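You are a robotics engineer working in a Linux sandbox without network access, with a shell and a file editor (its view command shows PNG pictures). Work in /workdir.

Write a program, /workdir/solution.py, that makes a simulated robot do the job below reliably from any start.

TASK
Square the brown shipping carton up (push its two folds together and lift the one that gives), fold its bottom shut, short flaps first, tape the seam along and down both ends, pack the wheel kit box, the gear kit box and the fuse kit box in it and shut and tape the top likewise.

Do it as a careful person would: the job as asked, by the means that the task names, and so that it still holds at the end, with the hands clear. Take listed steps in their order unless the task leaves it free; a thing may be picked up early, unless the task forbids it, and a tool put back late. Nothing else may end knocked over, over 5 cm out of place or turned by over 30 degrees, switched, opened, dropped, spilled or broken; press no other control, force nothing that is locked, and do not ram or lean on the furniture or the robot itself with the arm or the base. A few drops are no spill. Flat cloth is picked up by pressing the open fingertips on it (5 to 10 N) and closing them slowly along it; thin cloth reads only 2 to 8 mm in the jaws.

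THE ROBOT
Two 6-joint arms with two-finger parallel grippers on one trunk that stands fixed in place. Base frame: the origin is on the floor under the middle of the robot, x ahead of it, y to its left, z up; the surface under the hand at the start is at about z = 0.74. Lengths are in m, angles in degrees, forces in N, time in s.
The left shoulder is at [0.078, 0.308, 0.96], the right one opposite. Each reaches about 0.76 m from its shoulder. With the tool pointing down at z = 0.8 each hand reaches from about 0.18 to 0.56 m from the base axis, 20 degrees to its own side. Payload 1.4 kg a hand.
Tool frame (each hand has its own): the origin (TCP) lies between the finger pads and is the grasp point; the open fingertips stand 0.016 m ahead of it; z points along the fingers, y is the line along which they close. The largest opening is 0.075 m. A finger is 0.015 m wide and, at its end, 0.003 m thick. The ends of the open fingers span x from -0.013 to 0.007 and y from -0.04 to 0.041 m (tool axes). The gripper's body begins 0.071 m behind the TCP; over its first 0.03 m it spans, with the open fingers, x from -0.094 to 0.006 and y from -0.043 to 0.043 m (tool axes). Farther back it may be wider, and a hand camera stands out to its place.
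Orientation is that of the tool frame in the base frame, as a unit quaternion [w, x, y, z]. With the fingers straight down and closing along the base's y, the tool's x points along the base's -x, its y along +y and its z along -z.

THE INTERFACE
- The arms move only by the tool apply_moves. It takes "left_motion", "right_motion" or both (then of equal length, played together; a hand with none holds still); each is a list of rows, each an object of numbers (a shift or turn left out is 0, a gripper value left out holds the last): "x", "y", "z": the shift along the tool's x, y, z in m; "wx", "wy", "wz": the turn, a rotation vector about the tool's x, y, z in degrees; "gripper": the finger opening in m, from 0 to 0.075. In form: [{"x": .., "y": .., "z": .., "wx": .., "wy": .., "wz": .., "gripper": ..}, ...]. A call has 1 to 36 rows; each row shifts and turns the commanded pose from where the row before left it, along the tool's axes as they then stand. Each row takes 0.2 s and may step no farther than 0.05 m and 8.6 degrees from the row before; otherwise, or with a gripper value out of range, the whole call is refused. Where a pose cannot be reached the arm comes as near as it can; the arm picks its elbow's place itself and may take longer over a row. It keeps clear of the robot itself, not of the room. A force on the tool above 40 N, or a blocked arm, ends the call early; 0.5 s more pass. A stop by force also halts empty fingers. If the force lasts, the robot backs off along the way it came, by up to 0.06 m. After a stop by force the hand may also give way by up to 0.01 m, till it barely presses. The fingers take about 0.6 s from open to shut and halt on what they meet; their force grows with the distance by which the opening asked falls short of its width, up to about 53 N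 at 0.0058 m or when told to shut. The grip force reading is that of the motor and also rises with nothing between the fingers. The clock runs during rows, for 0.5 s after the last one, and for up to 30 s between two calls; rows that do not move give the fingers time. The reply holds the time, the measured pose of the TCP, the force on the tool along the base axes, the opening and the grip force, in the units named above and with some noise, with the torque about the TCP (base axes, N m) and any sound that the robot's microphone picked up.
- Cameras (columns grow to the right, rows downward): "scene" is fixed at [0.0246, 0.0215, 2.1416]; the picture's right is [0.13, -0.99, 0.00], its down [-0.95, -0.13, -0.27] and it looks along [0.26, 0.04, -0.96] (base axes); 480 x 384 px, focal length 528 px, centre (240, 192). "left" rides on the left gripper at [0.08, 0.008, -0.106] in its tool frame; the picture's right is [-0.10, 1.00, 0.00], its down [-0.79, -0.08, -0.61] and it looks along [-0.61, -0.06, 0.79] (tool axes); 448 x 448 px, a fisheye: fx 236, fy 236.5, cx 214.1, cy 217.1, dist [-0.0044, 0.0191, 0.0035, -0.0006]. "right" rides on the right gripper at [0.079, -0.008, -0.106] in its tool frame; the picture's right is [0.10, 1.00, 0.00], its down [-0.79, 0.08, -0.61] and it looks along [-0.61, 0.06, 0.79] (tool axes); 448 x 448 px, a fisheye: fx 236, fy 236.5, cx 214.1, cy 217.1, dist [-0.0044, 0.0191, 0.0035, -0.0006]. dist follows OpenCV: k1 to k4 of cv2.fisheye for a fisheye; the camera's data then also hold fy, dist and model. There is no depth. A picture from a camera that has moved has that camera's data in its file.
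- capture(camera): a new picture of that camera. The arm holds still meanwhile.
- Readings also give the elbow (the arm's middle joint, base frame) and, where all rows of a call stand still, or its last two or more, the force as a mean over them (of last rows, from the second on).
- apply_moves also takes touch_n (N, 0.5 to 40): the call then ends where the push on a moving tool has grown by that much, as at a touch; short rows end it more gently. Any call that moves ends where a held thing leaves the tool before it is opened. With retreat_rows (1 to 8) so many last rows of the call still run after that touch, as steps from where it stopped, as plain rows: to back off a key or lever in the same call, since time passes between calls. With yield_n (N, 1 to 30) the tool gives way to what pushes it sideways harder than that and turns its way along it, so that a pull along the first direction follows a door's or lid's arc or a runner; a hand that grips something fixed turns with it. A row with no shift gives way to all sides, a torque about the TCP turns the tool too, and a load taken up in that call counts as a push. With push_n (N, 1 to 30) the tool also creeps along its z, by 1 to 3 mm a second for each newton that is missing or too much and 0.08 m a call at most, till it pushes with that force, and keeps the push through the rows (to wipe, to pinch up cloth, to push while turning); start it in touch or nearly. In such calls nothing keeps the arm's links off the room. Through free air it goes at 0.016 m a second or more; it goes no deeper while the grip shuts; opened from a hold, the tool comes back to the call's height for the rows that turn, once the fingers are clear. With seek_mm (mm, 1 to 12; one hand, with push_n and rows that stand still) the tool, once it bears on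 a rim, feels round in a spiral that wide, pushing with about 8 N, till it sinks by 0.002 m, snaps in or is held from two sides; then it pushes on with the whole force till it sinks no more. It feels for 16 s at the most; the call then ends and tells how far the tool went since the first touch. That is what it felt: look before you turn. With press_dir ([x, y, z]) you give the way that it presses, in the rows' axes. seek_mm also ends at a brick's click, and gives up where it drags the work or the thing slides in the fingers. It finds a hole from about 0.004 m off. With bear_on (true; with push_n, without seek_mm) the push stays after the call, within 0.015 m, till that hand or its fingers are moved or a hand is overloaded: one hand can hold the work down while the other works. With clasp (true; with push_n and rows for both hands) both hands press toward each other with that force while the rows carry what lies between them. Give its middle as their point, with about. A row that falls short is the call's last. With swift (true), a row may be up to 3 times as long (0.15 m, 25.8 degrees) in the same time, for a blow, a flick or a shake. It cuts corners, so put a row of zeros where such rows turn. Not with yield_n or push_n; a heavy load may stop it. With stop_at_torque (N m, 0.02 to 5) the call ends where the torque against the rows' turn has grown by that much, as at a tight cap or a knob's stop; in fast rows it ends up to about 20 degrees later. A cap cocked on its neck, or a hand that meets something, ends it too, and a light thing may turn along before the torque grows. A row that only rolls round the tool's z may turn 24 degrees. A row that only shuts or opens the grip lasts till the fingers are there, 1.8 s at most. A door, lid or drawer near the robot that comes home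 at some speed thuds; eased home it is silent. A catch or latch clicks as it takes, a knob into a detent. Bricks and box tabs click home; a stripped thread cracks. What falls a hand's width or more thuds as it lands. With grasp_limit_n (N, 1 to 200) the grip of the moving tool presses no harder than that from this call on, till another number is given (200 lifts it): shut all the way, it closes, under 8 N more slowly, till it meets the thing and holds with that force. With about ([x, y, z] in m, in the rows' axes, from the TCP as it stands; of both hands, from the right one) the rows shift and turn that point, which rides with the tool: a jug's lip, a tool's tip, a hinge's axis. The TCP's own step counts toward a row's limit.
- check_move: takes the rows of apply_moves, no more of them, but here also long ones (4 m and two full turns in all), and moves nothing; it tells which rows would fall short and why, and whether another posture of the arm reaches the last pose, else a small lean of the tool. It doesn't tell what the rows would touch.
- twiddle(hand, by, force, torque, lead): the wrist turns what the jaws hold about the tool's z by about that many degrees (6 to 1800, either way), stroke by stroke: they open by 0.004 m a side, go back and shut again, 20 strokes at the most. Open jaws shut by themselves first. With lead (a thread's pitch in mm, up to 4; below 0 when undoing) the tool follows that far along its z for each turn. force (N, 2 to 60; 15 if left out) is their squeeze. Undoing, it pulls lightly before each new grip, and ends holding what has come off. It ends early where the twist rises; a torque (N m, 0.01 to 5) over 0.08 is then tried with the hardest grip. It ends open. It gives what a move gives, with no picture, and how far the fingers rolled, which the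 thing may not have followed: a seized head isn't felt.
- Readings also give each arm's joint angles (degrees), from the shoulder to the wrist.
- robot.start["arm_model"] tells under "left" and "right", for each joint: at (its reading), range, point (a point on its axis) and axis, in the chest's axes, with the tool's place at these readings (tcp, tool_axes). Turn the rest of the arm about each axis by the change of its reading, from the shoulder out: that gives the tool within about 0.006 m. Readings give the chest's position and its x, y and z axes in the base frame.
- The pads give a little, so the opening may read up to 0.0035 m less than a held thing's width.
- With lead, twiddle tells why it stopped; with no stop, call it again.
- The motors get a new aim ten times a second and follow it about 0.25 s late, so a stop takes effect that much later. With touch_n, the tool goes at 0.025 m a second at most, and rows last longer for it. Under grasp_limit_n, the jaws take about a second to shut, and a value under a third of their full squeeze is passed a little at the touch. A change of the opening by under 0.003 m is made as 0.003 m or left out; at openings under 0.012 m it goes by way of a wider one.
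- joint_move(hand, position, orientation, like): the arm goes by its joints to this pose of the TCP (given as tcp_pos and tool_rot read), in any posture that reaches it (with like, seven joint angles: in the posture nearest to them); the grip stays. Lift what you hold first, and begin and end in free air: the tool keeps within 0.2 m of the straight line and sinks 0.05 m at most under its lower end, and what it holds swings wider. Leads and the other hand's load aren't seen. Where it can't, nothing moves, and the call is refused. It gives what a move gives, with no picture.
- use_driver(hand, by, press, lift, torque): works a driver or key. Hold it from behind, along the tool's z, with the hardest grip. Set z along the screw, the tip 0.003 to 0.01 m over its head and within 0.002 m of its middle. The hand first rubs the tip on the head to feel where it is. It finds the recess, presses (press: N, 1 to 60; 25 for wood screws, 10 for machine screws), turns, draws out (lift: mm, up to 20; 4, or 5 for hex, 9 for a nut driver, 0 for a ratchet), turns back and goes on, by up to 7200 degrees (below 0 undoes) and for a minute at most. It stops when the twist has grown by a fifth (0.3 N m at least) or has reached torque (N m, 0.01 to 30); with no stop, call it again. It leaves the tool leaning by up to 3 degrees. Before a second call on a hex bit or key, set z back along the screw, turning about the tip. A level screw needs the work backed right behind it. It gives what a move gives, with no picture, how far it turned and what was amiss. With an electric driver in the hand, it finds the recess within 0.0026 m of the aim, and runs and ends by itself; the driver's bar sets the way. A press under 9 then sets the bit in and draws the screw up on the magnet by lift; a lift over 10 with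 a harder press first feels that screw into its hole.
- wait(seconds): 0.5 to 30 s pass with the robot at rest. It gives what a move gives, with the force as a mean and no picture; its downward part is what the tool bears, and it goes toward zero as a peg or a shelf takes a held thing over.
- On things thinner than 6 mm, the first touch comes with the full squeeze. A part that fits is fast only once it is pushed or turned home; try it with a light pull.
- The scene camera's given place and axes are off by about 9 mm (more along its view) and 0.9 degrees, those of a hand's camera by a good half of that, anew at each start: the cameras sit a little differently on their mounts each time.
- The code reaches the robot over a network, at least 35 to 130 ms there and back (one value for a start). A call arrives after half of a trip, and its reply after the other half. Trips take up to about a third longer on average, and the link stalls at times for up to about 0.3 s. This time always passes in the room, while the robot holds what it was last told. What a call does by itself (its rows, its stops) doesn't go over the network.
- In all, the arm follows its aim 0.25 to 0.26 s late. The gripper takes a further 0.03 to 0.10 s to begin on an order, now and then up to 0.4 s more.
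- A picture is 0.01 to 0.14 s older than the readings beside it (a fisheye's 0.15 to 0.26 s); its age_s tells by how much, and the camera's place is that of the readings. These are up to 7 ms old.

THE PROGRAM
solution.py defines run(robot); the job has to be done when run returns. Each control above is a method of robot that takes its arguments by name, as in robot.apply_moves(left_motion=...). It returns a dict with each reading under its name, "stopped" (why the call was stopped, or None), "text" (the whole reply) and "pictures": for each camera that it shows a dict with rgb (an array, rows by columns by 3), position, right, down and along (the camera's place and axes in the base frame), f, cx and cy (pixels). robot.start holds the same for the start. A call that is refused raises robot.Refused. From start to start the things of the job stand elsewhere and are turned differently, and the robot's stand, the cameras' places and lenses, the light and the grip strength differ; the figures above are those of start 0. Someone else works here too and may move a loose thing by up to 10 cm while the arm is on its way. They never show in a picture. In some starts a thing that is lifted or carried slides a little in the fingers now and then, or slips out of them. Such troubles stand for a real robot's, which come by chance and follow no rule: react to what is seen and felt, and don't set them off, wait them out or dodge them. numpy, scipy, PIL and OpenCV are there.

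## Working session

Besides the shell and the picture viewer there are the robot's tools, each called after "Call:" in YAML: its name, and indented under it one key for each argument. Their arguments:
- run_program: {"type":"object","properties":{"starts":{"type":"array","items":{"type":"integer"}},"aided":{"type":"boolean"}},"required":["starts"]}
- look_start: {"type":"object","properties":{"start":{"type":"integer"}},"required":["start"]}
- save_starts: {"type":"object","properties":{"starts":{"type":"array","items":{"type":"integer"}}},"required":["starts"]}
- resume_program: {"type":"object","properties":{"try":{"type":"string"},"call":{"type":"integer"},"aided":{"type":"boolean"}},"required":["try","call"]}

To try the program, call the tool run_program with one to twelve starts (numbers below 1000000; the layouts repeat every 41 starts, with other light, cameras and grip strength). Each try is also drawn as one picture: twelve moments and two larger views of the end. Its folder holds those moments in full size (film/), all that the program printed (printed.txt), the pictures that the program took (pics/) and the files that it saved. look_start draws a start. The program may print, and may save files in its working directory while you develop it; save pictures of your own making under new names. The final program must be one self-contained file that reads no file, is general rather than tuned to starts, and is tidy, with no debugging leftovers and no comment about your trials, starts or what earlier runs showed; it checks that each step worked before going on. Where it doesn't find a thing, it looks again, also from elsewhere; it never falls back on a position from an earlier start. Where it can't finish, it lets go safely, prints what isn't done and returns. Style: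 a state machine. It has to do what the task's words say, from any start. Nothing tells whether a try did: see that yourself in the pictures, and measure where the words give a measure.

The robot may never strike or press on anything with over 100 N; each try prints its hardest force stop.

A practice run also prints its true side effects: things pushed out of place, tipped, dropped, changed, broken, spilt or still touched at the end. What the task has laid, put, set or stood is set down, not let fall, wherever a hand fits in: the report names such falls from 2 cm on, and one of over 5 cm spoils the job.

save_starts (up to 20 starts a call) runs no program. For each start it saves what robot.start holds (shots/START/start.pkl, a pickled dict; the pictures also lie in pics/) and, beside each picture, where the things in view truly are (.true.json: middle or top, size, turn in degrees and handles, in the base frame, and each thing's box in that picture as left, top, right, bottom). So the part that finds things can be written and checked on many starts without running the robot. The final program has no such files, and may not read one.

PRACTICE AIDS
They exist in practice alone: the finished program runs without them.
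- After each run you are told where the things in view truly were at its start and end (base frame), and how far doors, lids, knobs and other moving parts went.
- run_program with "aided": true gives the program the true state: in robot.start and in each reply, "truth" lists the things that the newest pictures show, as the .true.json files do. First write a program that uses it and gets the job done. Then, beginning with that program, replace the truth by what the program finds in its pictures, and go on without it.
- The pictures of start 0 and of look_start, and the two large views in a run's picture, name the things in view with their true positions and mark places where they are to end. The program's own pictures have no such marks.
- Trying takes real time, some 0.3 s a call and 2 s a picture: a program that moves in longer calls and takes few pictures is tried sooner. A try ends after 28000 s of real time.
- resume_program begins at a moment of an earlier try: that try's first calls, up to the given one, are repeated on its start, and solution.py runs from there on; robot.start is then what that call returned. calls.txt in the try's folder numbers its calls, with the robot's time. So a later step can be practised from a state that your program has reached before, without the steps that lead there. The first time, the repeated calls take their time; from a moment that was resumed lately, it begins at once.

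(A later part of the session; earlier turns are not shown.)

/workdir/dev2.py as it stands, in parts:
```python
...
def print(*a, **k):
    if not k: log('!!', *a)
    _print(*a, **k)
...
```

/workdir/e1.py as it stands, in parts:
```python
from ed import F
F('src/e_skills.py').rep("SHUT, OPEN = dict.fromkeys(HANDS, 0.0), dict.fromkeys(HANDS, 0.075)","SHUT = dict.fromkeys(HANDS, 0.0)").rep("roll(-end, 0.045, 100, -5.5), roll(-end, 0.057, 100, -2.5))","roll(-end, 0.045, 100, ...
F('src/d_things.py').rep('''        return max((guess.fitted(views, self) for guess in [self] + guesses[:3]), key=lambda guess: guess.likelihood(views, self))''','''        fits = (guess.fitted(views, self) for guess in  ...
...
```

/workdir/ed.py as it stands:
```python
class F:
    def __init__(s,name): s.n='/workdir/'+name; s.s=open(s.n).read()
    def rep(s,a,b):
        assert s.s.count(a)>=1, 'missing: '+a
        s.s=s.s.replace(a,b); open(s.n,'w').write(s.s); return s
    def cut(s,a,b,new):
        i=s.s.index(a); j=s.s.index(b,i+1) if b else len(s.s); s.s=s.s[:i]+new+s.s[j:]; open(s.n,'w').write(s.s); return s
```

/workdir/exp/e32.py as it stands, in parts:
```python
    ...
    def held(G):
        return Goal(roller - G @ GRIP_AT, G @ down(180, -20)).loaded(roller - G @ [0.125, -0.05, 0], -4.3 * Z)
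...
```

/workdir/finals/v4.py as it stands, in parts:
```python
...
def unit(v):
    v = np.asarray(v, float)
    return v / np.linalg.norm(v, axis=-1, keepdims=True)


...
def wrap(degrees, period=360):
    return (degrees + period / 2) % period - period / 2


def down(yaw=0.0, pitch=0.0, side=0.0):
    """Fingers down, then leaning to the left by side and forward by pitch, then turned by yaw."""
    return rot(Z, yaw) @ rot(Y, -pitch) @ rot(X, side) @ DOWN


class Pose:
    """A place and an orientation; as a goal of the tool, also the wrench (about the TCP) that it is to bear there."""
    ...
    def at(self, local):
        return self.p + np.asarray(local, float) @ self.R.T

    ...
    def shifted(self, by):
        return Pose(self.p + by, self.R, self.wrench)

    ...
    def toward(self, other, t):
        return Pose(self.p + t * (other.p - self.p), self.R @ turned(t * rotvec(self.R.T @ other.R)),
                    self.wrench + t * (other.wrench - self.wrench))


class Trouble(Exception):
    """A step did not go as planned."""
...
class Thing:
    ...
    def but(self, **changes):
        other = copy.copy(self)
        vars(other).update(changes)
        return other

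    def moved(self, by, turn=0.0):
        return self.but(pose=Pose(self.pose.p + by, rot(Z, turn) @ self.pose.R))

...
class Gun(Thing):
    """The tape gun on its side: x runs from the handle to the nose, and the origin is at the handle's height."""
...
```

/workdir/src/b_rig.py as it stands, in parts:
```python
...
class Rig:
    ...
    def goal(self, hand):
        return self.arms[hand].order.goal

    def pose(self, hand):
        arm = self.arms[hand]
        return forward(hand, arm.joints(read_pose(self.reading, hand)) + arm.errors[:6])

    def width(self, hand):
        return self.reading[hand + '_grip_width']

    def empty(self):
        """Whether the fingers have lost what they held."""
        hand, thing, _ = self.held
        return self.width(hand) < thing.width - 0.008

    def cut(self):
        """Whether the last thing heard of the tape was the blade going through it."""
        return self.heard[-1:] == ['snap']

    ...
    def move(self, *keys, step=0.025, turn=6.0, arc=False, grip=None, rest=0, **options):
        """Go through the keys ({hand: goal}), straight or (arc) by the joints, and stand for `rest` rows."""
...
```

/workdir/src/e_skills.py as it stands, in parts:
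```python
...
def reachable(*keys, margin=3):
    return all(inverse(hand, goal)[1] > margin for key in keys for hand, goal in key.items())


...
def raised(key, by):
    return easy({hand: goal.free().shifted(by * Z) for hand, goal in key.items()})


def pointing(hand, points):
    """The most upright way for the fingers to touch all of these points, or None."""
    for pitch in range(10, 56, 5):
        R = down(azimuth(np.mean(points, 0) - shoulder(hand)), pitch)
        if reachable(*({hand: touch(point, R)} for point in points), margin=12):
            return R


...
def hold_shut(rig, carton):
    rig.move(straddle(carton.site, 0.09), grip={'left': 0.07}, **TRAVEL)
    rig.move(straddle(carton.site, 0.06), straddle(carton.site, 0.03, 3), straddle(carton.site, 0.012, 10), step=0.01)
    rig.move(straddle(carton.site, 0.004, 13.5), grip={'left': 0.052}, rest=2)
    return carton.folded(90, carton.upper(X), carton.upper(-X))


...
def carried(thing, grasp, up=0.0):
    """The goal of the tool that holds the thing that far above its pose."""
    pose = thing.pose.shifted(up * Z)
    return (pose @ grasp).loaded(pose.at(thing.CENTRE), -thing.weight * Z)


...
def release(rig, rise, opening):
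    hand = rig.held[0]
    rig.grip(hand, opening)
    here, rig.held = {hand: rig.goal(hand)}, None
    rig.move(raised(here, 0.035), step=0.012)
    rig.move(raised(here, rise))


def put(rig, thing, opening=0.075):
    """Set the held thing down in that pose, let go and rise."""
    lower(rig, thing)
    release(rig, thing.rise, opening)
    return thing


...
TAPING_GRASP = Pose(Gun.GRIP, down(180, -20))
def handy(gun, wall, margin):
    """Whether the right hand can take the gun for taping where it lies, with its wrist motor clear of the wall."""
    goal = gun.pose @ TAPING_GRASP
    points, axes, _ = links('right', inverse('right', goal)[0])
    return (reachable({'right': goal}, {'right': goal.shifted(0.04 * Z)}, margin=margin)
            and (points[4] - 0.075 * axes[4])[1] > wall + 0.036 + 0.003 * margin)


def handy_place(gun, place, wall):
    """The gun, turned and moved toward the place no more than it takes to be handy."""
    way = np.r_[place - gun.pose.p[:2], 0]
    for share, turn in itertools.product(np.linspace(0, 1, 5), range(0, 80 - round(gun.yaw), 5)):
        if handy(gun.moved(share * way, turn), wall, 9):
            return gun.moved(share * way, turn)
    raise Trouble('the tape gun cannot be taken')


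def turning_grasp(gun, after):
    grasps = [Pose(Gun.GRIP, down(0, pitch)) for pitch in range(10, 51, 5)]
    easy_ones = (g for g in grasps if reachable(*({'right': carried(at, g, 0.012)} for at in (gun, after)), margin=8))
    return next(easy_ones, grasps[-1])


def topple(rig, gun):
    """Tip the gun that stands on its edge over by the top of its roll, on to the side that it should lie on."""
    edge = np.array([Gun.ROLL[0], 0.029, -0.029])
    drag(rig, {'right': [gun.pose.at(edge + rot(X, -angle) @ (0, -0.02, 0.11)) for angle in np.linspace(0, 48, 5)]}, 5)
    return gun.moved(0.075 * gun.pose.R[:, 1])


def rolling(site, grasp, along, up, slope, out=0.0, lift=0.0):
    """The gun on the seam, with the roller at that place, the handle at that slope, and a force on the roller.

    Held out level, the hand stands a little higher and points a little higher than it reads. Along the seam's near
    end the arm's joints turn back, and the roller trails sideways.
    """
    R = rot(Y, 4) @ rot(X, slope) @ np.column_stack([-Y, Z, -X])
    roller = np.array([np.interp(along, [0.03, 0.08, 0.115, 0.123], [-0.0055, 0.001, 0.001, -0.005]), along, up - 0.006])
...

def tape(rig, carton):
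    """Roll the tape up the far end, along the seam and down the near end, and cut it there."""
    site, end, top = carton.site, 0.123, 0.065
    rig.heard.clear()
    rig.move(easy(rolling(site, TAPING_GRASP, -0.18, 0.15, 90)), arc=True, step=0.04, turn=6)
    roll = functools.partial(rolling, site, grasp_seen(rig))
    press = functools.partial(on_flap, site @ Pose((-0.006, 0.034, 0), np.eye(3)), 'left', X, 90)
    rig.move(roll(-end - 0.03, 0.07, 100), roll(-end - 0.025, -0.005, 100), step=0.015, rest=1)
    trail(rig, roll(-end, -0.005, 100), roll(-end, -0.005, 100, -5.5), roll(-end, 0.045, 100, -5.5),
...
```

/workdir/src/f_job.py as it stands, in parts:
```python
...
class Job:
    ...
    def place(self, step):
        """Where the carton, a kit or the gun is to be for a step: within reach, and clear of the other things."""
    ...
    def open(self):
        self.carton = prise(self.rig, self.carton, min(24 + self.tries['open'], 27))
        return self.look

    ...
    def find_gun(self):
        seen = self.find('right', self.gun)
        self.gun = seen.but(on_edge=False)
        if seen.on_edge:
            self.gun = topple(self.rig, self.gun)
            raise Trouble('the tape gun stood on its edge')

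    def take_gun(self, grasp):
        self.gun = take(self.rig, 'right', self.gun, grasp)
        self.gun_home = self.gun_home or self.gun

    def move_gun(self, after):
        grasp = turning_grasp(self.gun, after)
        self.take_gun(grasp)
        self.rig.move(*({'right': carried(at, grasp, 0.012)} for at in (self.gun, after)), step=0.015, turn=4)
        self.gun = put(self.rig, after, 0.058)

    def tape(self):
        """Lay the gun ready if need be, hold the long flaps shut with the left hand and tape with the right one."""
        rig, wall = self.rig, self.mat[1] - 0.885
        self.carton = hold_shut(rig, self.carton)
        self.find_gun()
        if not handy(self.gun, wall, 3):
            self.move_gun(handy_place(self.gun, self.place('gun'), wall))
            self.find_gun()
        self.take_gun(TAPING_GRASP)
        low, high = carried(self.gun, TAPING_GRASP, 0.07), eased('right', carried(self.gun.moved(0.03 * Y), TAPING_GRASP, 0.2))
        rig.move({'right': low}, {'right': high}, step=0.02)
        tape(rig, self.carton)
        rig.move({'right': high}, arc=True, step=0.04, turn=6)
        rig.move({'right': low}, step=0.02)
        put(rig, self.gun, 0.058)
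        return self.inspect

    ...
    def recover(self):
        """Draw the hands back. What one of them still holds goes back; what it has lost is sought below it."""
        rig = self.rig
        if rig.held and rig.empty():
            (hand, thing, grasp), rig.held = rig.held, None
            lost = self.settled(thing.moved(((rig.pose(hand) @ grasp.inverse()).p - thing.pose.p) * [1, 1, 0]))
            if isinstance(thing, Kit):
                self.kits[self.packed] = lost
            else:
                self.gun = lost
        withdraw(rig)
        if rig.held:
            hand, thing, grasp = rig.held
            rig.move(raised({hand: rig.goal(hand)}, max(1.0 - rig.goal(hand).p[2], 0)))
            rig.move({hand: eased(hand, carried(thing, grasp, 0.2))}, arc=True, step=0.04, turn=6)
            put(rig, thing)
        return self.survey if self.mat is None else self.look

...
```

```bash
cd /workdir && export OMP_NUM_THREADS=1 && python3 - <<'EOF'
from ed import F
f=F('src/e_skills.py')
f.cut("def handy_place(","def topple(",'''def handy_place(gun, place, wall):
    """The gun, turned and moved toward the place no more than it takes to be handy; from far off, all the way."""
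    way = np.r_[place - gun.pose.p[:2], 0]
    turns = [turn for turn in sorted(range(180, -180, -5), key=abs) if -20 < wrap(gun.yaw + turn) < 80]
    for share, turn in itertools.product(np.linspace(0, 1, 5) if np.linalg.norm(way) < 0.19 else [1], turns):
        if handy(gun.moved(share * way, turn), wall, 9):
            return gun.moved(share * way, turn)
    raise Trouble('there is no place where the tape gun is handy')


def turning_way(gun, after):
    """The grasp that brings the gun farthest toward that pose, and where to; None if no grasp reaches it."""
    tools = [down(0, pitch) for pitch in range(10, 51, 5)] + [down(180, pitch) for pitch in (-20, -10, 0, 10, 20, -35)]
    for (share, margin), tool in itertools.product(((1, 8), (1, -2), (0.7, 3), (0.45, 3), (0.25, 3)), tools):
        grasp, stages = Pose(Gun.GRIP, tool), [gun.but(pose=gun.pose.toward(after.pose, share * k / 4)) for k in range(5)]
        if reachable(*({'right': carried(at, grasp, 0.012)} for at in stages), margin=margin):
            return grasp, stages[-1]


def draw_in(rig, gun, place):
    """Draw the gun toward the place, with the fingertips on its roll, behind the hub."""
    hub = gun.pose.at(Gun.ROLL)
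    way = np.r_[place - hub[:2], 0]
    way *= min(0.12 / np.linalg.norm(way), 1)
    drag(rig, {'right': [hub - 0.025 * unit(way) + t * way for t in np.linspace(0, 1, 5)]}, 7)
    return gun.moved(way)


''')
f.rep('''    here, rig.held = {hand: rig.goal(hand)}, None
    rig.move(raised(here, 0.035), step=0.012)
    rig.move(raised(here, rise))
''','''    here = {hand: rig.goal(hand)}
    rig.move(raised(here, 0.035), step=0.012)
    rig.move(raised(here, rise))
    rig.held = None
''')
f=F('src/b_rig.py')
f.rep('''        """Whether the fingers have lost what they held."""
        hand, thing, _ = self.held
        return self.width(hand) < thing.width - 0.008
''','''        """Whether the fingers have let go of what they held, or lost it."""
        hand, thing, _ = self.held
        return self.arms[hand].opening > 0 or self.width(hand) < thing.width - 0.008
''')
f=F('src/f_job.py')
f.cut("    def move_gun(","    def tape(",'''    def move_gun(self, after):
        """Bring the gun a step nearer to that pose."""
        way = turning_way(self.gun, after)
        if way is None:
            self.gun = draw_in(self.rig, self.gun, self.place('gun'))
            return
        grasp, after = way
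        self.take_gun(grasp)
        self.rig.move(*({'right': carried(at, grasp, 0.012)} for at in (self.gun, after)), step=0.015, turn=4)
        self.gun = put(self.rig, after, 0.058)

    def ready_gun(self):
        wall = self.mat[1] - 0.885
        for _ in range(5):
            self.find_gun()
            if handy(self.gun, wall, 3):
                return
            self.move_gun(handy_place(self.gun, self.place('gun'), wall))
        raise Trouble('the tape gun does not come to lie ready')

''')
f.cut("        rig, wall = self.rig, self.mat[1] - 0.885","        self.take_gun(TAPING_GRASP)",'''        rig = self.rig
        self.carton = hold_shut(rig, self.carton)
        self.ready_gun()
''')
EOF
cat > t_any.py <<'EOF'
import glob,sys
for _f in sorted(glob.glob('src/?_*.py')): exec(compile(open(_f).read(),_f,'exec'))
def drag(rig,paths,press):
    if pointing('right',paths['right']) is None: raise Trouble('nodrag')
def solve(a):
    W,x,y,yaw=a; g=Gun().moved(np.array([x,y,0.]),yaw); place=np.array([max(W[0]-0.07,0.42),W[1]-0.64]); wall=W[1]-0.885; s=''
    try:
        for k in range(8):
            if handy(g,wall,3): return s or '.'
            w=turning_way(g,handy_place(g,place,wall))
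            if w is None: g=draw_in(None,g,place); s+='d'
            else: g=w[1]; s+='1' if w[0].R[0,0]<0 else '2'
    except Trouble as e: return s+'X'
    return 'LOOP'
if __name__=='__main__':
    import multiprocessing; P=multiprocessing.Pool(2)
    for W in ((0.375,0.235),(0.475,0.135),(0.575,0.135)):
        print('W',W)
        for x in (0.42,0.52,0.6,0.68):
            if not W[0]-0.14<x<W[0]+0.22: continue
            for y in (-0.36,-0.52):
                print('  %.2f %.2f'%(x,y),' '.join('%-5s'%s for s in P.map(solve,[(W,x,y,yaw) for yaw in range(-180,180,30)])))
EOF
python3 t_any.py
```

```text
W (0.375, 0.235)
  0.42 -0.36 2     .     .     .     .     1     1     1     .     .     .     2    
  0.42 -0.52 2     .     .     .     1     1     1     1     1     2     2     2    
  0.52 -0.36 2     2     2     .     .     1     1     1     .     1     2     2    
  0.52 -0.52 21    22    1     .     1     1     1     1     1     d2    d2    21   
W (0.475, 0.135)
  0.42 -0.36 2     .     .     .     .     1     1     1     .     .     .     2    
  0.42 -0.52 2     .     .     .     1     1     1     .     1     2     2     2    
  0.52 -0.36 2     2     2     .     .     1     1     1     .     1     2     2    
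  0.52 -0.52 2     2     1     .     1     1     1     .     1     2     2     2    
  0.60 -0.36 d2    d2    d     1     .     1     1     1     .     d2    d2    d2   
  0.60 -0.52 d2    d2    d     .     1     1     1     1     d1    d2    d2    d2   
  0.68 -0.36 dd2   dd2   d1    d     1     1     1     1     d1    dd2   dd2   dd2  
  0.68 -0.52 dd2   dd2   dd    d     1     1     1     d     dd1   dd2   dd2   dd2  
W (0.575, 0.135)
  0.52 -0.36 2     2     2     .     .     1     1     1     .     1     2     2    
  0.52 -0.52 2     2     1     .     1     1     1     .     1     2     2     2    src/e_skills.py:374: RuntimeWarning: divide by zero encountered in scalar divide
  way *= min(0.12 / np.linalg.norm(way), 1)
src/a_arms.py:28: RuntimeWarning: invalid value encountered in divide
  return v / np.linalg.norm(v, axis=-1, keepdims=True)
numpy/linalg/_linalg.py:2431: RuntimeWarning: invalid value encountered in det
  r = _umath_linalg.det(a, signature=signature)
src/e_skills.py:374: RuntimeWarning: divide by zero encountered in scalar divide
  way *= min(0.12 / np.linalg.norm(way), 1)
src/a_arms.py:28: RuntimeWarning: invalid value encountered in divide
  return v / np.linalg.norm(v, axis=-1, keepdims=True)
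numpy/linalg/_linalg.py:2431: RuntimeWarning: invalid value encountered in det
  r = _umath_linalg.det(a, signature=signature)
multiprocessing.pool.RemoteTraceback: 
"""
Traceback (most recent call last):
  File "/workdir/t_any.py", line 11, in solve
    if w is None: g=draw_in(None,g,place); s+='d'
                    ~~~~~~~^^^^^^^^^^^^^^
  File "src/e_skills.py", line 375, in draw_in
    drag(rig, {'right': [hub - 0.025 * unit(way) + t * way for t in np.linspace(0, 1, 5)]}, 7)
    ~~~~^^^^^^^^^^^^^^^^^^^^^^^^^^^^^^^^^^^^^^^^^^^^^^^^^^^^^^^^^^^^^^^^^^^^^^^^^^^^^^^^^^^^^^
  File "/workdir/t_any.py", line 4, in drag
    if pointing('right',paths['right']) is None: raise Trouble('nodrag')
       ~~~~~~~~^^^^^^^^^^^^^^^^^^^^^^^^
  File "src/e_skills.py", line 35, in pointing
    if reachable(*({hand: touch(point, R)} for point in points), margin=12):
       ~~~~~~~~~^^^^^^^^^^^^^^^^^^^^^^^^^^^^^^^^^^^^^^^^^^^^^^^^^^^^^^^^^^^
  File "src/e_skills.py", line 12, in reachable
    return all(inverse(hand, goal)[1] > margin for key in keys for hand, goal in key.items())
  File "src/e_skills.py", line 12, in <genexpr>
    return all(inverse(hand, goal)[1] > margin for key in keys for hand, goal in key.items())
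               ~~~~~~~^^^^^^^^^^^^
  File "src/a_arms.py", line 152, in inverse
    pitch, a, b = Rotation.from_matrix(rot(Z, -yaw) @ pose.R).as_euler('YXZ', degrees=True)
                  ~~~~~~~~~~~~~~~~~~~~^^^^^^^^^^^^^^^^^^^^^^^
  File "scipy/spatial/transform/_rotation.pyx", line 1159, in scipy.spatial.transform._rotation.Rotation.from_matrix
numpy.linalg.LinAlgError: SVD did not converge
"""

The above exception was the direct cause of the following exception:

Traceback (most recent call last):
  File "/workdir/t_any.py", line 22, in <module>
    print('  %.2f %.2f'%(x,y),' '.join('%-5s'%s for s in P.map(solve,[(W,x,y,yaw) for yaw in range(-180,180,30)])))
                                                         ~~~~~^^^^^^^^^^^^^^^^^^^^^^^^^^^^^^^^^^^^^^^^^^^^^^^^^^^
numpy.linalg.LinAlgError: SVD did not converge
```

```bash
cd /workdir && export OMP_NUM_THREADS=1 && python3 - <<'EOF'
from ed import F
f=F('src/e_skills.py')
f.rep('''    return (reachable({'right': goal}, {'right': goal.shifted(0.04 * Z)}, margin=margin)
''','''    return (-20 < gun.yaw < 80 and reachable({'right': goal}, {'right': goal.shifted(0.04 * Z)}, margin=margin)
''')
f.rep('''    turns = [turn for turn in sorted(range(180, -180, -5), key=abs) if -20 < wrap(gun.yaw + turn) < 80]
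    for share, turn in itertools.product(np.linspace(0, 1, 5) if np.linalg.norm(way) < 0.19 else [1], turns):
''','''    shares = np.linspace(0, 1, 5) if np.linalg.norm(way) < 0.19 else [1]
    for share, turn in itertools.product(shares, sorted(range(180, -180, -5), key=abs)):
''')
f.cut("def draw_in(","def topple(",'''def draw_in(rig, gun, place):
    """Draw the gun toward the near side of the place, with the fingertips on its roll, behind the hub."""
    hub = gun.pose.at(Gun.ROLL)
    way = np.clip(np.r_[place - hub[:2], 0] - 0.06 * X, -0.12, 0.12)
    drag(rig, {'right': [hub - 0.025 * unit(way + 1e-9) + t * way for t in np.linspace(0, 1, 5)]}, 7)
    return gun.moved(way)


''')
EOF
python3 t_any.py
```

```text
W (0.375, 0.235)
  0.42 -0.36 2     2     1     1     1     1     1     1     .     1     2     2    
  0.42 -0.52 2     2     1     1     1     1     1     1     1     2     2     2    
  0.52 -0.36 2     2     2     1     1     1     1     1     .     1     2     2    
  0.52 -0.52 21    22    1     1     1     1     1     1     1     d2    d2    21   
W (0.475, 0.135)
  0.42 -0.36 2     2     1     1     1     1     1     1     .     1     2     2    
  0.42 -0.52 2     21    1     1     1     1     1     .     1     2     2     2    
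  0.52 -0.36 2     2     2     1     1     1     1     1     .     1     2     2    
  0.52 -0.52 2     2     1     1     1     1     1     .     1     2     2     2    
  0.60 -0.36 d2    d2    d1    1     1     1     1     1     .     d2    d2    d2   
  0.60 -0.52 d2    d2    d1    1     1     1     1     1     d1    d2    d2    d2   
  0.68 -0.36 dd2   dd2   d1    d1    1     1     1     1     dd1   dd2   dd2   dd2  
  0.68 -0.52 dd2   dd2   d1    d1    1     1     1     d     dd1   dd2   dd2   dd2  
W (0.575, 0.135)
  0.52 -0.36 2     2     2     1     1     1     1     1     .     1     2     2    
  0.52 -0.52 2     2     1     1     1     1     1     .     1     2     2     2    
  0.60 -0.36 d2    d2    d1    1     1     1     1     1     .     d2    d2    d2   
  0.60 -0.52 d2    d2    d1    1     1     1     1     1     d1    d2    d2    d2   
  0.68 -0.36 dd2   dd2   d1    d1    1     1     1     1     dd1   dd2   dd2   dd2  
  0.68 -0.52 dd2   dd2   d1    d1    1     1     1     d     dd1   dd2   dd2   dd2  
```

```bash
cd /workdir && cmp solution.py finals/v4.py && echo "solution == v4"; wc -l src/*.py solution.py; cat src/?_*.py > /tmp/v5.py; diff finals/v4.py /tmp/v5.py
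```

```text
solution == v4
   177 src/a_arms.py
   159 src/b_rig.py
   128 src/c_calib.py
   398 src/d_things.py
   484 src/e_skills.py
   318 src/f_job.py
  1640 solution.py
  3304 total
246c246
<         """Whether the fingers have lost what they held."""
---
>         """Whether the fingers have let go of what they held, or lost it."""
248c248
<         return self.width(hand) < thing.width - 0.008
---
>         return self.arms[hand].opening > 0 or self.width(hand) < thing.width - 0.008
1168c1168
<     here, rig.held = {hand: rig.goal(hand)}, None
---
>     here = {hand: rig.goal(hand)}
1170a1171
>     rig.held = None
1208c1209
<     return (reachable({'right': goal}, {'right': goal.shifted(0.04 * Z)}, margin=margin)
---
>     return (-20 < gun.yaw < 80 and reachable({'right': goal}, {'right': goal.shifted(0.04 * Z)}, margin=margin)
1213c1214
<     """The gun, turned and moved toward the place no more than it takes to be handy."""
---
>     """The gun, turned and moved toward the place no more than it takes to be handy; from far off, all the way."""
1215c1216,1217
<     for share, turn in itertools.product(np.linspace(0, 1, 5), range(0, 80 - round(gun.yaw), 5)):
---
>     shares = np.linspace(0, 1, 5) if np.linalg.norm(way) < 0.19 else [1]
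>     for share, turn in itertools.product(shares, sorted(range(180, -180, -5), key=abs)):
1218c1220
<     raise Trouble('the tape gun cannot be taken')
---
>     raise Trouble('there is no place where the tape gun is handy')
1221,1224c1223,1237
< def turning_grasp(gun, after):
<     grasps = [Pose(Gun.GRIP, down(0, pitch)) for pitch in range(10, 51, 5)]
<     easy_ones = (g for g in grasps if reachable(*({'right': carried(at, g, 0.012)} for at in (gun, after)), margin=8))
<     return next(easy_ones, grasps[-1])
---
> def turning_way(gun, after):
>     """The grasp that brings the gun farthest toward that pose, and where to; None if no grasp reaches it."""
>     tools = [down(0, pitch) for pitch in range(10, 51, 5)] + [down(180, pitch) for pitch in (-20, -10, 0, 10, 20, -35)]
>     for (share, margin), tool in itertools.product(((1, 8), (1, -2), (0.7, 3), (0.45, 3), (0.25, 3)), tools):
>         grasp, stages = Pose(Gun.GRIP, tool), [gun.but(pose=gun.pose.toward(after.pose, share * k / 4)) for k in range(5)]
>         if reachable(*({'right': carried(at, grasp, 0.012)} for at in stages), margin=margin):
>             return grasp, stages[-1]
> 
> 
> def draw_in(rig, gun, place):
>     """Draw the gun toward the near side of the place, with the fingertips on its roll, behind the hub."""
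>     hub = gun.pose.at(Gun.ROLL)
>     way = np.clip(np.r_[place - hub[:2], 0] - 0.06 * X, -0.12, 0.12)
>     drag(rig, {'right': [hub - 0.025 * unit(way + 1e-9) + t * way for t in np.linspace(0, 1, 5)]}, 7)
>     return gun.moved(way)
1535c1548,1553
<         grasp = turning_grasp(self.gun, after)
---
>         """Bring the gun a step nearer to that pose."""
>         way = turning_way(self.gun, after)
>         if way is None:
>             self.gun = draw_in(self.rig, self.gun, self.place('gun'))
>             return
>         grasp, after = way
1539a1558,1566
>     def ready_gun(self):
>         wall = self.mat[1] - 0.885
>         for _ in range(5):
>             self.find_gun()
>             if handy(self.gun, wall, 3):
>                 return
>             self.move_gun(handy_place(self.gun, self.place('gun'), wall))
>         raise Trouble('the tape gun does not come to lie ready')
> 
1542c1569
<         rig, wall = self.rig, self.mat[1] - 0.885
---
>         rig = self.rig
1544,1547c1571
<         self.find_gun()
<         if not handy(self.gun, wall, 3):
<             self.move_gun(handy_place(self.gun, self.place('gun'), wall))
<             self.find_gun()
---
>         self.ready_gun()
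```

```bash
cd /workdir && cat mk.sh && cat dev2.py && ls pt runs | tail -60
```

```text
#!/bin/bash
# mk.sh "dict(opts)" [ck.pkl,ck.pkl] [patch.py]  -> dev solution.py
(cat src/?_*.py dev2.py; echo "OPT = ${1:-{\}}"; echo "CHECKPOINT = ["; for c in ${2//,/ }; do echo "'$(base64 -w0 $c)',"; done; echo "]"; [ -n "$3" ] && cat $3) > solution.py
python3 -c "exec(open('solution.py').read())"; date

# ---------------------------------------------------------------- development only
import pickle, base64, time, traceback, sys, types
_LOG = []
def log(*a):
    if not _LOG: _LOG.append(open('log.txt', 'w'))
    print(*a, file=_LOG[0], flush=True)
def f3(v): return '[' + ' '.join('%.3f' % a for a in v) + ']'
def f0(v): return '[' + ' '.join('%d' % round(a) for a in v) + ']'
D = types.SimpleNamespace(truth={}, job=None, looks=[], gauge=Pose([0, 0, -0.004], np.eye(3)), state='', true=None)
class Counted:
    def __init__(s, robot, n=0):
        s.robot, s.n, s.start, s.Refused = robot, n, robot.start, robot.Refused
    def __getattr__(s, name):
        f = getattr(s.robot, name)
        def call(**k):
            s.n += 1
            r = f(**k)
            if name == 'capture': D.truth.update({t['name']: t for t in r.get('truth') or []})
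            else:
                D.truth = {}
                extra = [l for l in r['text'].split('\n') if l and not l.startswith(('stops so far', 'time', 'left_', 'right_', 'chest', 'left joints', 'right joints'))]
                if extra: log('   >> #%d' % s.n, ' | '.join(extra)[:200].replace('heard: ', '').replace('rip, ', 'r'))
            return r
        return call
def caller():
    f = sys._getframe(2)
    while f.f_code.co_name in ('move', 'send', '_send', 'trail', '<genexpr>'): f = f.f_back
    return '%s:%d' % (f.f_code.co_name, f.f_lineno - f.f_code.co_firstlineno)
_send0 = Rig.send
def _send(g, orders, options):
    try: _send0(g, orders, options)
    finally:
        for h in orders:
            P, G = g.pose(h), orders[h][-1].goal
            log('  . #%d %s %s p%s e%s er%s F%s ff%s g%.0f' % (g.robot.n, caller(), h[0], f3(P.at(TIP)), f0((P.at(TIP) - G.at(TIP)) * 1000), f0(rotvec(P.R @ G.R.T)), f0(g.reading[h + '_force']), f0(G.wrench[:3]), 1000 * g.width(h)))
    if re.match(OPT.get('peek', '$'), caller()): peek(caller())
    if re.match(OPT.get('roller', '$'), caller()): roller(g, caller())
    if g.held and re.match(OPT.get('inhand', '$'), caller()): inhand(g, caller())
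Rig.send = _send
NAMES = ('left', 'back', 'right', 'front')
def true_carton(prior):
    T = {k.replace('brown shipping carton', '').strip(): t for k, t in D.truth.items() if 'carton' in k}
    c = prior.but(flaps=prior.flaps.copy()); known = np.zeros((2, 4), bool)
    for w, n in enumerate(NAMES):
        if n + ' wall' in T: c.spread = 180 - T[n + ' wall']['now'] if n == 'back' else T[n + ' wall']['now']
        for e, m in enumerate(('bottom', 'top')):
            if '%s %s flap' % (n, m) in T: c.flaps[e, w] = T['%s %s flap' % (n, m)]['now']; known[e, w] = True
    A, B = [], []
    for w, n in enumerate(NAMES):
        t = T.get('' if n == 'front' else n + ' wall')
        if t: A.append(c.wall(w).mean(0)); B.append(t['centre'])
        for e, m in enumerate(('bottom', 'top')):
            t = T.get('%s %s flap' % (n, m))
            if t: A += [c.flap(e, w).mean(0), c.flap(e, w)[:2].mean(0)]; B += [t['centre'], t['pivot']]
    if len(A) < 4: return None
    A, B = np.array(A), D.gauge.at(np.array(B)); R = Rotation.align_vectors(B - B.mean(0), A - A.mean(0))[0].as_matrix()
    return c.but(pose=Pose(B.mean(0) - R @ A.mean(0), R), known=known)
def true_thing(thing):
    if isinstance(thing, Carton): return true_carton(thing)
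    t = D.truth.get('red tape gun' if isinstance(thing, Gun) else thing.name)
    if not t: return None
    p = np.array(t['centre']) - (0 if isinstance(thing, Gun) else thing.size[2] / 2) * Z
    return thing.but(pose=D.gauge @ Pose(p, rot(Z, t['yaw'])), tilt=t['tilt'])
def tell(t):
    if t is None: return 'None'
    s = '%s y%.0f' % (f3(t.pose.p), t.yaw)
    if isinstance(t, Carton):
        tilt = math.degrees(math.acos(min(1, np.abs(t.pose.R[2]).max())))
        s += ' t%d%s sp%.0f ' % (t.turns, '+%.0f' % tilt if tilt > 1.5 else '', t.spread) + ''.join(f0(f) if np.abs(f).max() > 2.5 else '-' for f in t.flaps)
    return s + (' tilt%d' % t.tilt if getattr(t, 'tilt', 0) else '')
def peek(tag):
    D.job.rig.robot.capture(camera='scene'); t = true_carton(D.true or D.job.carton); D.true = t or D.true
    log('   peek', tag, tell(t))
def inhand(g, tag):
    hand, thing, grasp = g.held; v = g.view(hand); t = D.truth.get('red tape gun' if isinstance(thing, Gun) else thing.name); P = g.pose(hand) @ grasp.inverse()
    D.looks.append(dict(state=D.state, n=g.robot.n, how='inhand', views=[pack_view(v)], prior=dump(thing.but(pose=P)), seen=None, true=None, truth=t))
    if t: log('   inhand', tag, f0(1000 * (P.local(D.gauge.at(t['centre'])) - (0 if isinstance(thing, Gun) else thing.size[2] / 2) * Z)), 'tilt %d/%d' % (t['tilt'], math.degrees(math.acos(np.clip(P.R[2, 2], -1, 1)))))
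def roller(g, tag):
    from scipy.optimize import least_squares
    g.robot.capture(camera='scene'); t = D.truth.get('red tape gun'); c = true_carton(D.true or D.job.carton); D.true = c or D.true
    if not t or not c: return log('   roller', tag, 'unseen')
    site = D.job.carton.site; P = g.pose('right') @ getattr(D, 'grasp', TAPING_GRASP).inverse(); R = lambda v: rot(Z, v[0]) @ rot(site.R[:, 1], v[1]) @ P.R
    v = least_squares(lambda v: [math.degrees(math.acos(R(v)[2, 2])) - t['tilt'], np.hypot(*R(v)[:2, 0]) * wrap(azimuth(R(v)[:, 0]) - t['yaw'] - azimuth(D.gauge.R[:, 0])), 0.1 * v[0]], [0.1, 0.1]).x
    T = Pose(D.gauge.at(t['centre']), R(v)); cs = c.site
    log('   roller', tag, 'true', f0(1000 * cs.local(T.at(Gun.ROLLER))), 'est', f0(1000 * site.local(P.at(Gun.ROLLER))), 'axis', f0(np.degrees(T.R[:, 2] @ cs.R)[1:]), 'car', f0(1000 * site.local(cs.p)), '%.0f' % wrap(c.yaw - D.job.carton.yaw, 180))
_gs = grasp_seen
def grasp_seen(rig):
    D.grasp = _gs(rig); log('   slip', f0(1000 * (rig.held[2].p - D.grasp.p))); return D.grasp
def pack_view(v):
    return dict(png=cv2.imencode('.png', v.rgb)[1].tobytes(), hand=v.hand, q=v.q, p=v.pose.p, R=v.pose.R, focal=v.focal, centre=v.centre, lens=v.lens)
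def dump(t): return t and dict(vars(t), pose=(t.pose.p, t.pose.R), cls=type(t).__name__)
def watch(cls, name):
    plain = getattr(cls, name)
    def method(self, views, *a, **k):
        if getattr(D, 'busy', 0): return plain(self, views, *a, **k)
        D.busy = 1; t0 = time.time()
        try: seen = plain(self, views, *a, **k)
        finally: D.busy = 0
        true = true_thing((D.true or self) if cls is Carton else self)
        if cls is Carton and true: D.true = true
        if cls is Carton and true and true.turns == 3 and D.state == 'pack':
            K = {k.name[0]: f0(1000 * true.site.local(t.pose.p)) for k in D.job.kits for t in [true_thing(k)] if t and true.holds(t)}
            if K: log('  inside', K)
        D.looks.append(dict(state=D.state, n=D.job.rig.robot.n, how=name, views=[pack_view(v) for v in views] if name != 'found' or cls is Carton or D.state != 'survey' else None, prior=dump(self), seen=dump(seen), true=dump(true)))
        err = ''
        if true and seen:
            err = ' e%s %.0f' % (f0(1000 * (seen.pose.p - true.pose.p)[:2]), wrap(seen.yaw - true.yaw, 180))
            if cls is Carton and true.spread > 10: err += ' s%.0f f%s' % (seen.spread - true.spread, f0((seen.flaps - true.flaps)[true.turns // 2]))
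        log('  %s %s %s%s fit%.2f' % (name[0], getattr(self, 'name', cls.__name__)[:3], tell(true) if true else '?' + tell(seen), err, seen.fit if seen else 0))
        if true and name == 'refined' and cls.__name__ in OPT.get('truth', '') and (cls is not Carton or true.spread > 10):
            if cls is Carton:
                R = rot(Z, true.yaw - 90) @ rot(Y, 90 * true.turns) @ Carton().pose.R
                return true.but(pose=Pose(true.pose.p, R)).rested()
            return true
        return seen
    setattr(cls, name, method)
for _c in (Carton, Gun, Kit):
    for _n in ('found', 'refined', 'checked'): watch(_c, _n)
_tc = Carton.bare_spots
def _bare_spots(c, views):
    out = _tc(c, views); log('  tape [%d]' % out, ''.join(s[0] for s in D.job.rig.heard)); return out
Carton.bare_spots = _bare_spots
_print = print
def print(*a, **k):
    if not k: log('!!', *a)
    _print(*a, **k)
_view0 = Rig.view
def _view(g, hand):
    v = _view0(g, hand)
    if D.state == 'survey': D.early = {**getattr(D, 'early', {}), **D.truth}; D.truth = dict(D.early)
    return v
Rig.view = _view
def gauge(job):
    P = [(t.pose.p, s.pose.p) for s in job.kits + [job.carton] * 3 for t in [true_thing(s)] if t and np.linalg.norm(t.pose.p - s.pose.p) < 0.04]
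    if len(P) < 4: return
    A, B = (np.array(P)[:, k, :2] @ [1, 1j] for k in (0, 1)); w = np.angle(np.vdot(A - A.mean(), B - B.mean())); t = B.mean() - np.exp(1j * w) * A.mean()
    D.gauge = Pose([t.real, t.imag, -0.004], rot(Z, math.degrees(w))); log('  gauge %s %.1f' % (f3(D.gauge.p), math.degrees(w)))
def freeze(o):
    if isinstance(o, Pose): return ('#P', o.p, o.R, o.wrench)
    if isinstance(o, Order): return ('#O', [freeze(x) for x in o])
    if isinstance(o, (Thing, Arm, Rig, Job)): return ('#C', type(o).__name__, {k: freeze(v) for k, v in vars(o).items() if k not in ('robot', 'views')})
    if type(o) is dict: return {k: freeze(v) for k, v in o.items() if k not in ('pictures', 'truth')}
    if type(o) in (list, tuple): return [freeze(x) for x in o]
    return o
def thaw(o):
    if type(o) is tuple and o and type(o[0]) is str:
        if o[0] == '#P': return Pose(*o[1:])
        if o[0] == '#O': return Order(*thaw(o[1]))
        if o[0] == '#C':
            c = globals()[o[1]]; x = c.__new__(c); vars(x).update(thaw(o[2])); return x
    if type(o) is dict: return {k: thaw(v) for k, v in o.items()}
    if type(o) is list: return [thaw(x) for x in o]
    return o
def traced(name, f):
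    @functools.wraps(f)
    def state(job):
        D.state = name; n = job.rig.robot.n
        if name not in ('look', 'decide'): log('== %s #%d t%.0f' % (name, n, job.rig.reading['time']))
        if name != 'survey' and n != getattr(D, 'saved', 0):
            D.saved = n
            pickle.dump(dict(job=freeze(job), n=n, state=name, gauge=freeze(D.gauge), true=freeze(D.true)), open('ck_%d.pkl' % n, 'wb'))
        if eval(OPT.get('stop', '0'), globals(), dict(job=job, state=name)): return None
        out = f(job)
        if name == 'survey': gauge(job)
        return out
    return state
def run(robot):
    if CHECKPOINT:
        ck = min((pickle.loads(base64.b64decode(c)) for c in CHECKPOINT), key=lambda c: abs(thaw(c['job']).rig.reading['time'] - robot.start['time'])); init = Rig.__init__; Rig.__init__ = lambda g, r: None; job = Job(robot); Rig.__init__ = init; vars(job).update(vars(thaw(ck['job'])))
        job.rig.robot = Counted(robot, ck['n']); D.gauge, D.true = thaw(ck['gauge']), thaw(ck['true']); Job.survey = functools.wraps(Job.survey)(lambda j: getattr(j, ck['state'])); job.tries['survey'] = 0; job.tries[ck['state']] -= 1
    else: job = Job(Counted(robot))
    D.job = job
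    for name in STATES:
        if hasattr(Job, name) and not (CHECKPOINT and name == 'survey'): setattr(Job, name, traced(name, getattr(Job, name)))
    try: job.run()
    except Exception: log('!!', [(x.name, x.lineno) for x in traceback.extract_tb(sys.exc_info()[2])][2:], repr(sys.exc_info()[1])[:200])
    log('== end #%d t%.0f' % (job.rig.robot.n, job.rig.reading['time']))
    pickle.dump(D.looks, open('looks.pkl', 'wb'))
STATES = 'survey look decide lay open square tumble pack fold_short fold_long tape inspect put_back recover give_up'.split()
076_start138
076_start141
076_start145
076_start147
076_start149
076_start150
076_start152
076_start153
076_start154
076_start157
077_start158
077_start159
077_start161
077_start162
077_start163
077_start172
077_start174
077_start176
077_start179
077_start185
077_start191
077_start197
078_start158
078_start161
078_start163
078_start176
081_start158
081_start163
081_start164
081_start165
081_start167
081_start169
081_start173
081_start177
081_start181
081_start184
081_start188
081_start192
082_start177
083_start177
084_start164
084_start165
084_start167
084_start173
084_start177
084_start181
084_start184
084_start192
085_start207
085_start209
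085_start211
085_start212
085_start216
085_start219
085_start221
085_start224
085_start228
085_start230
085_start237
085_start242
```

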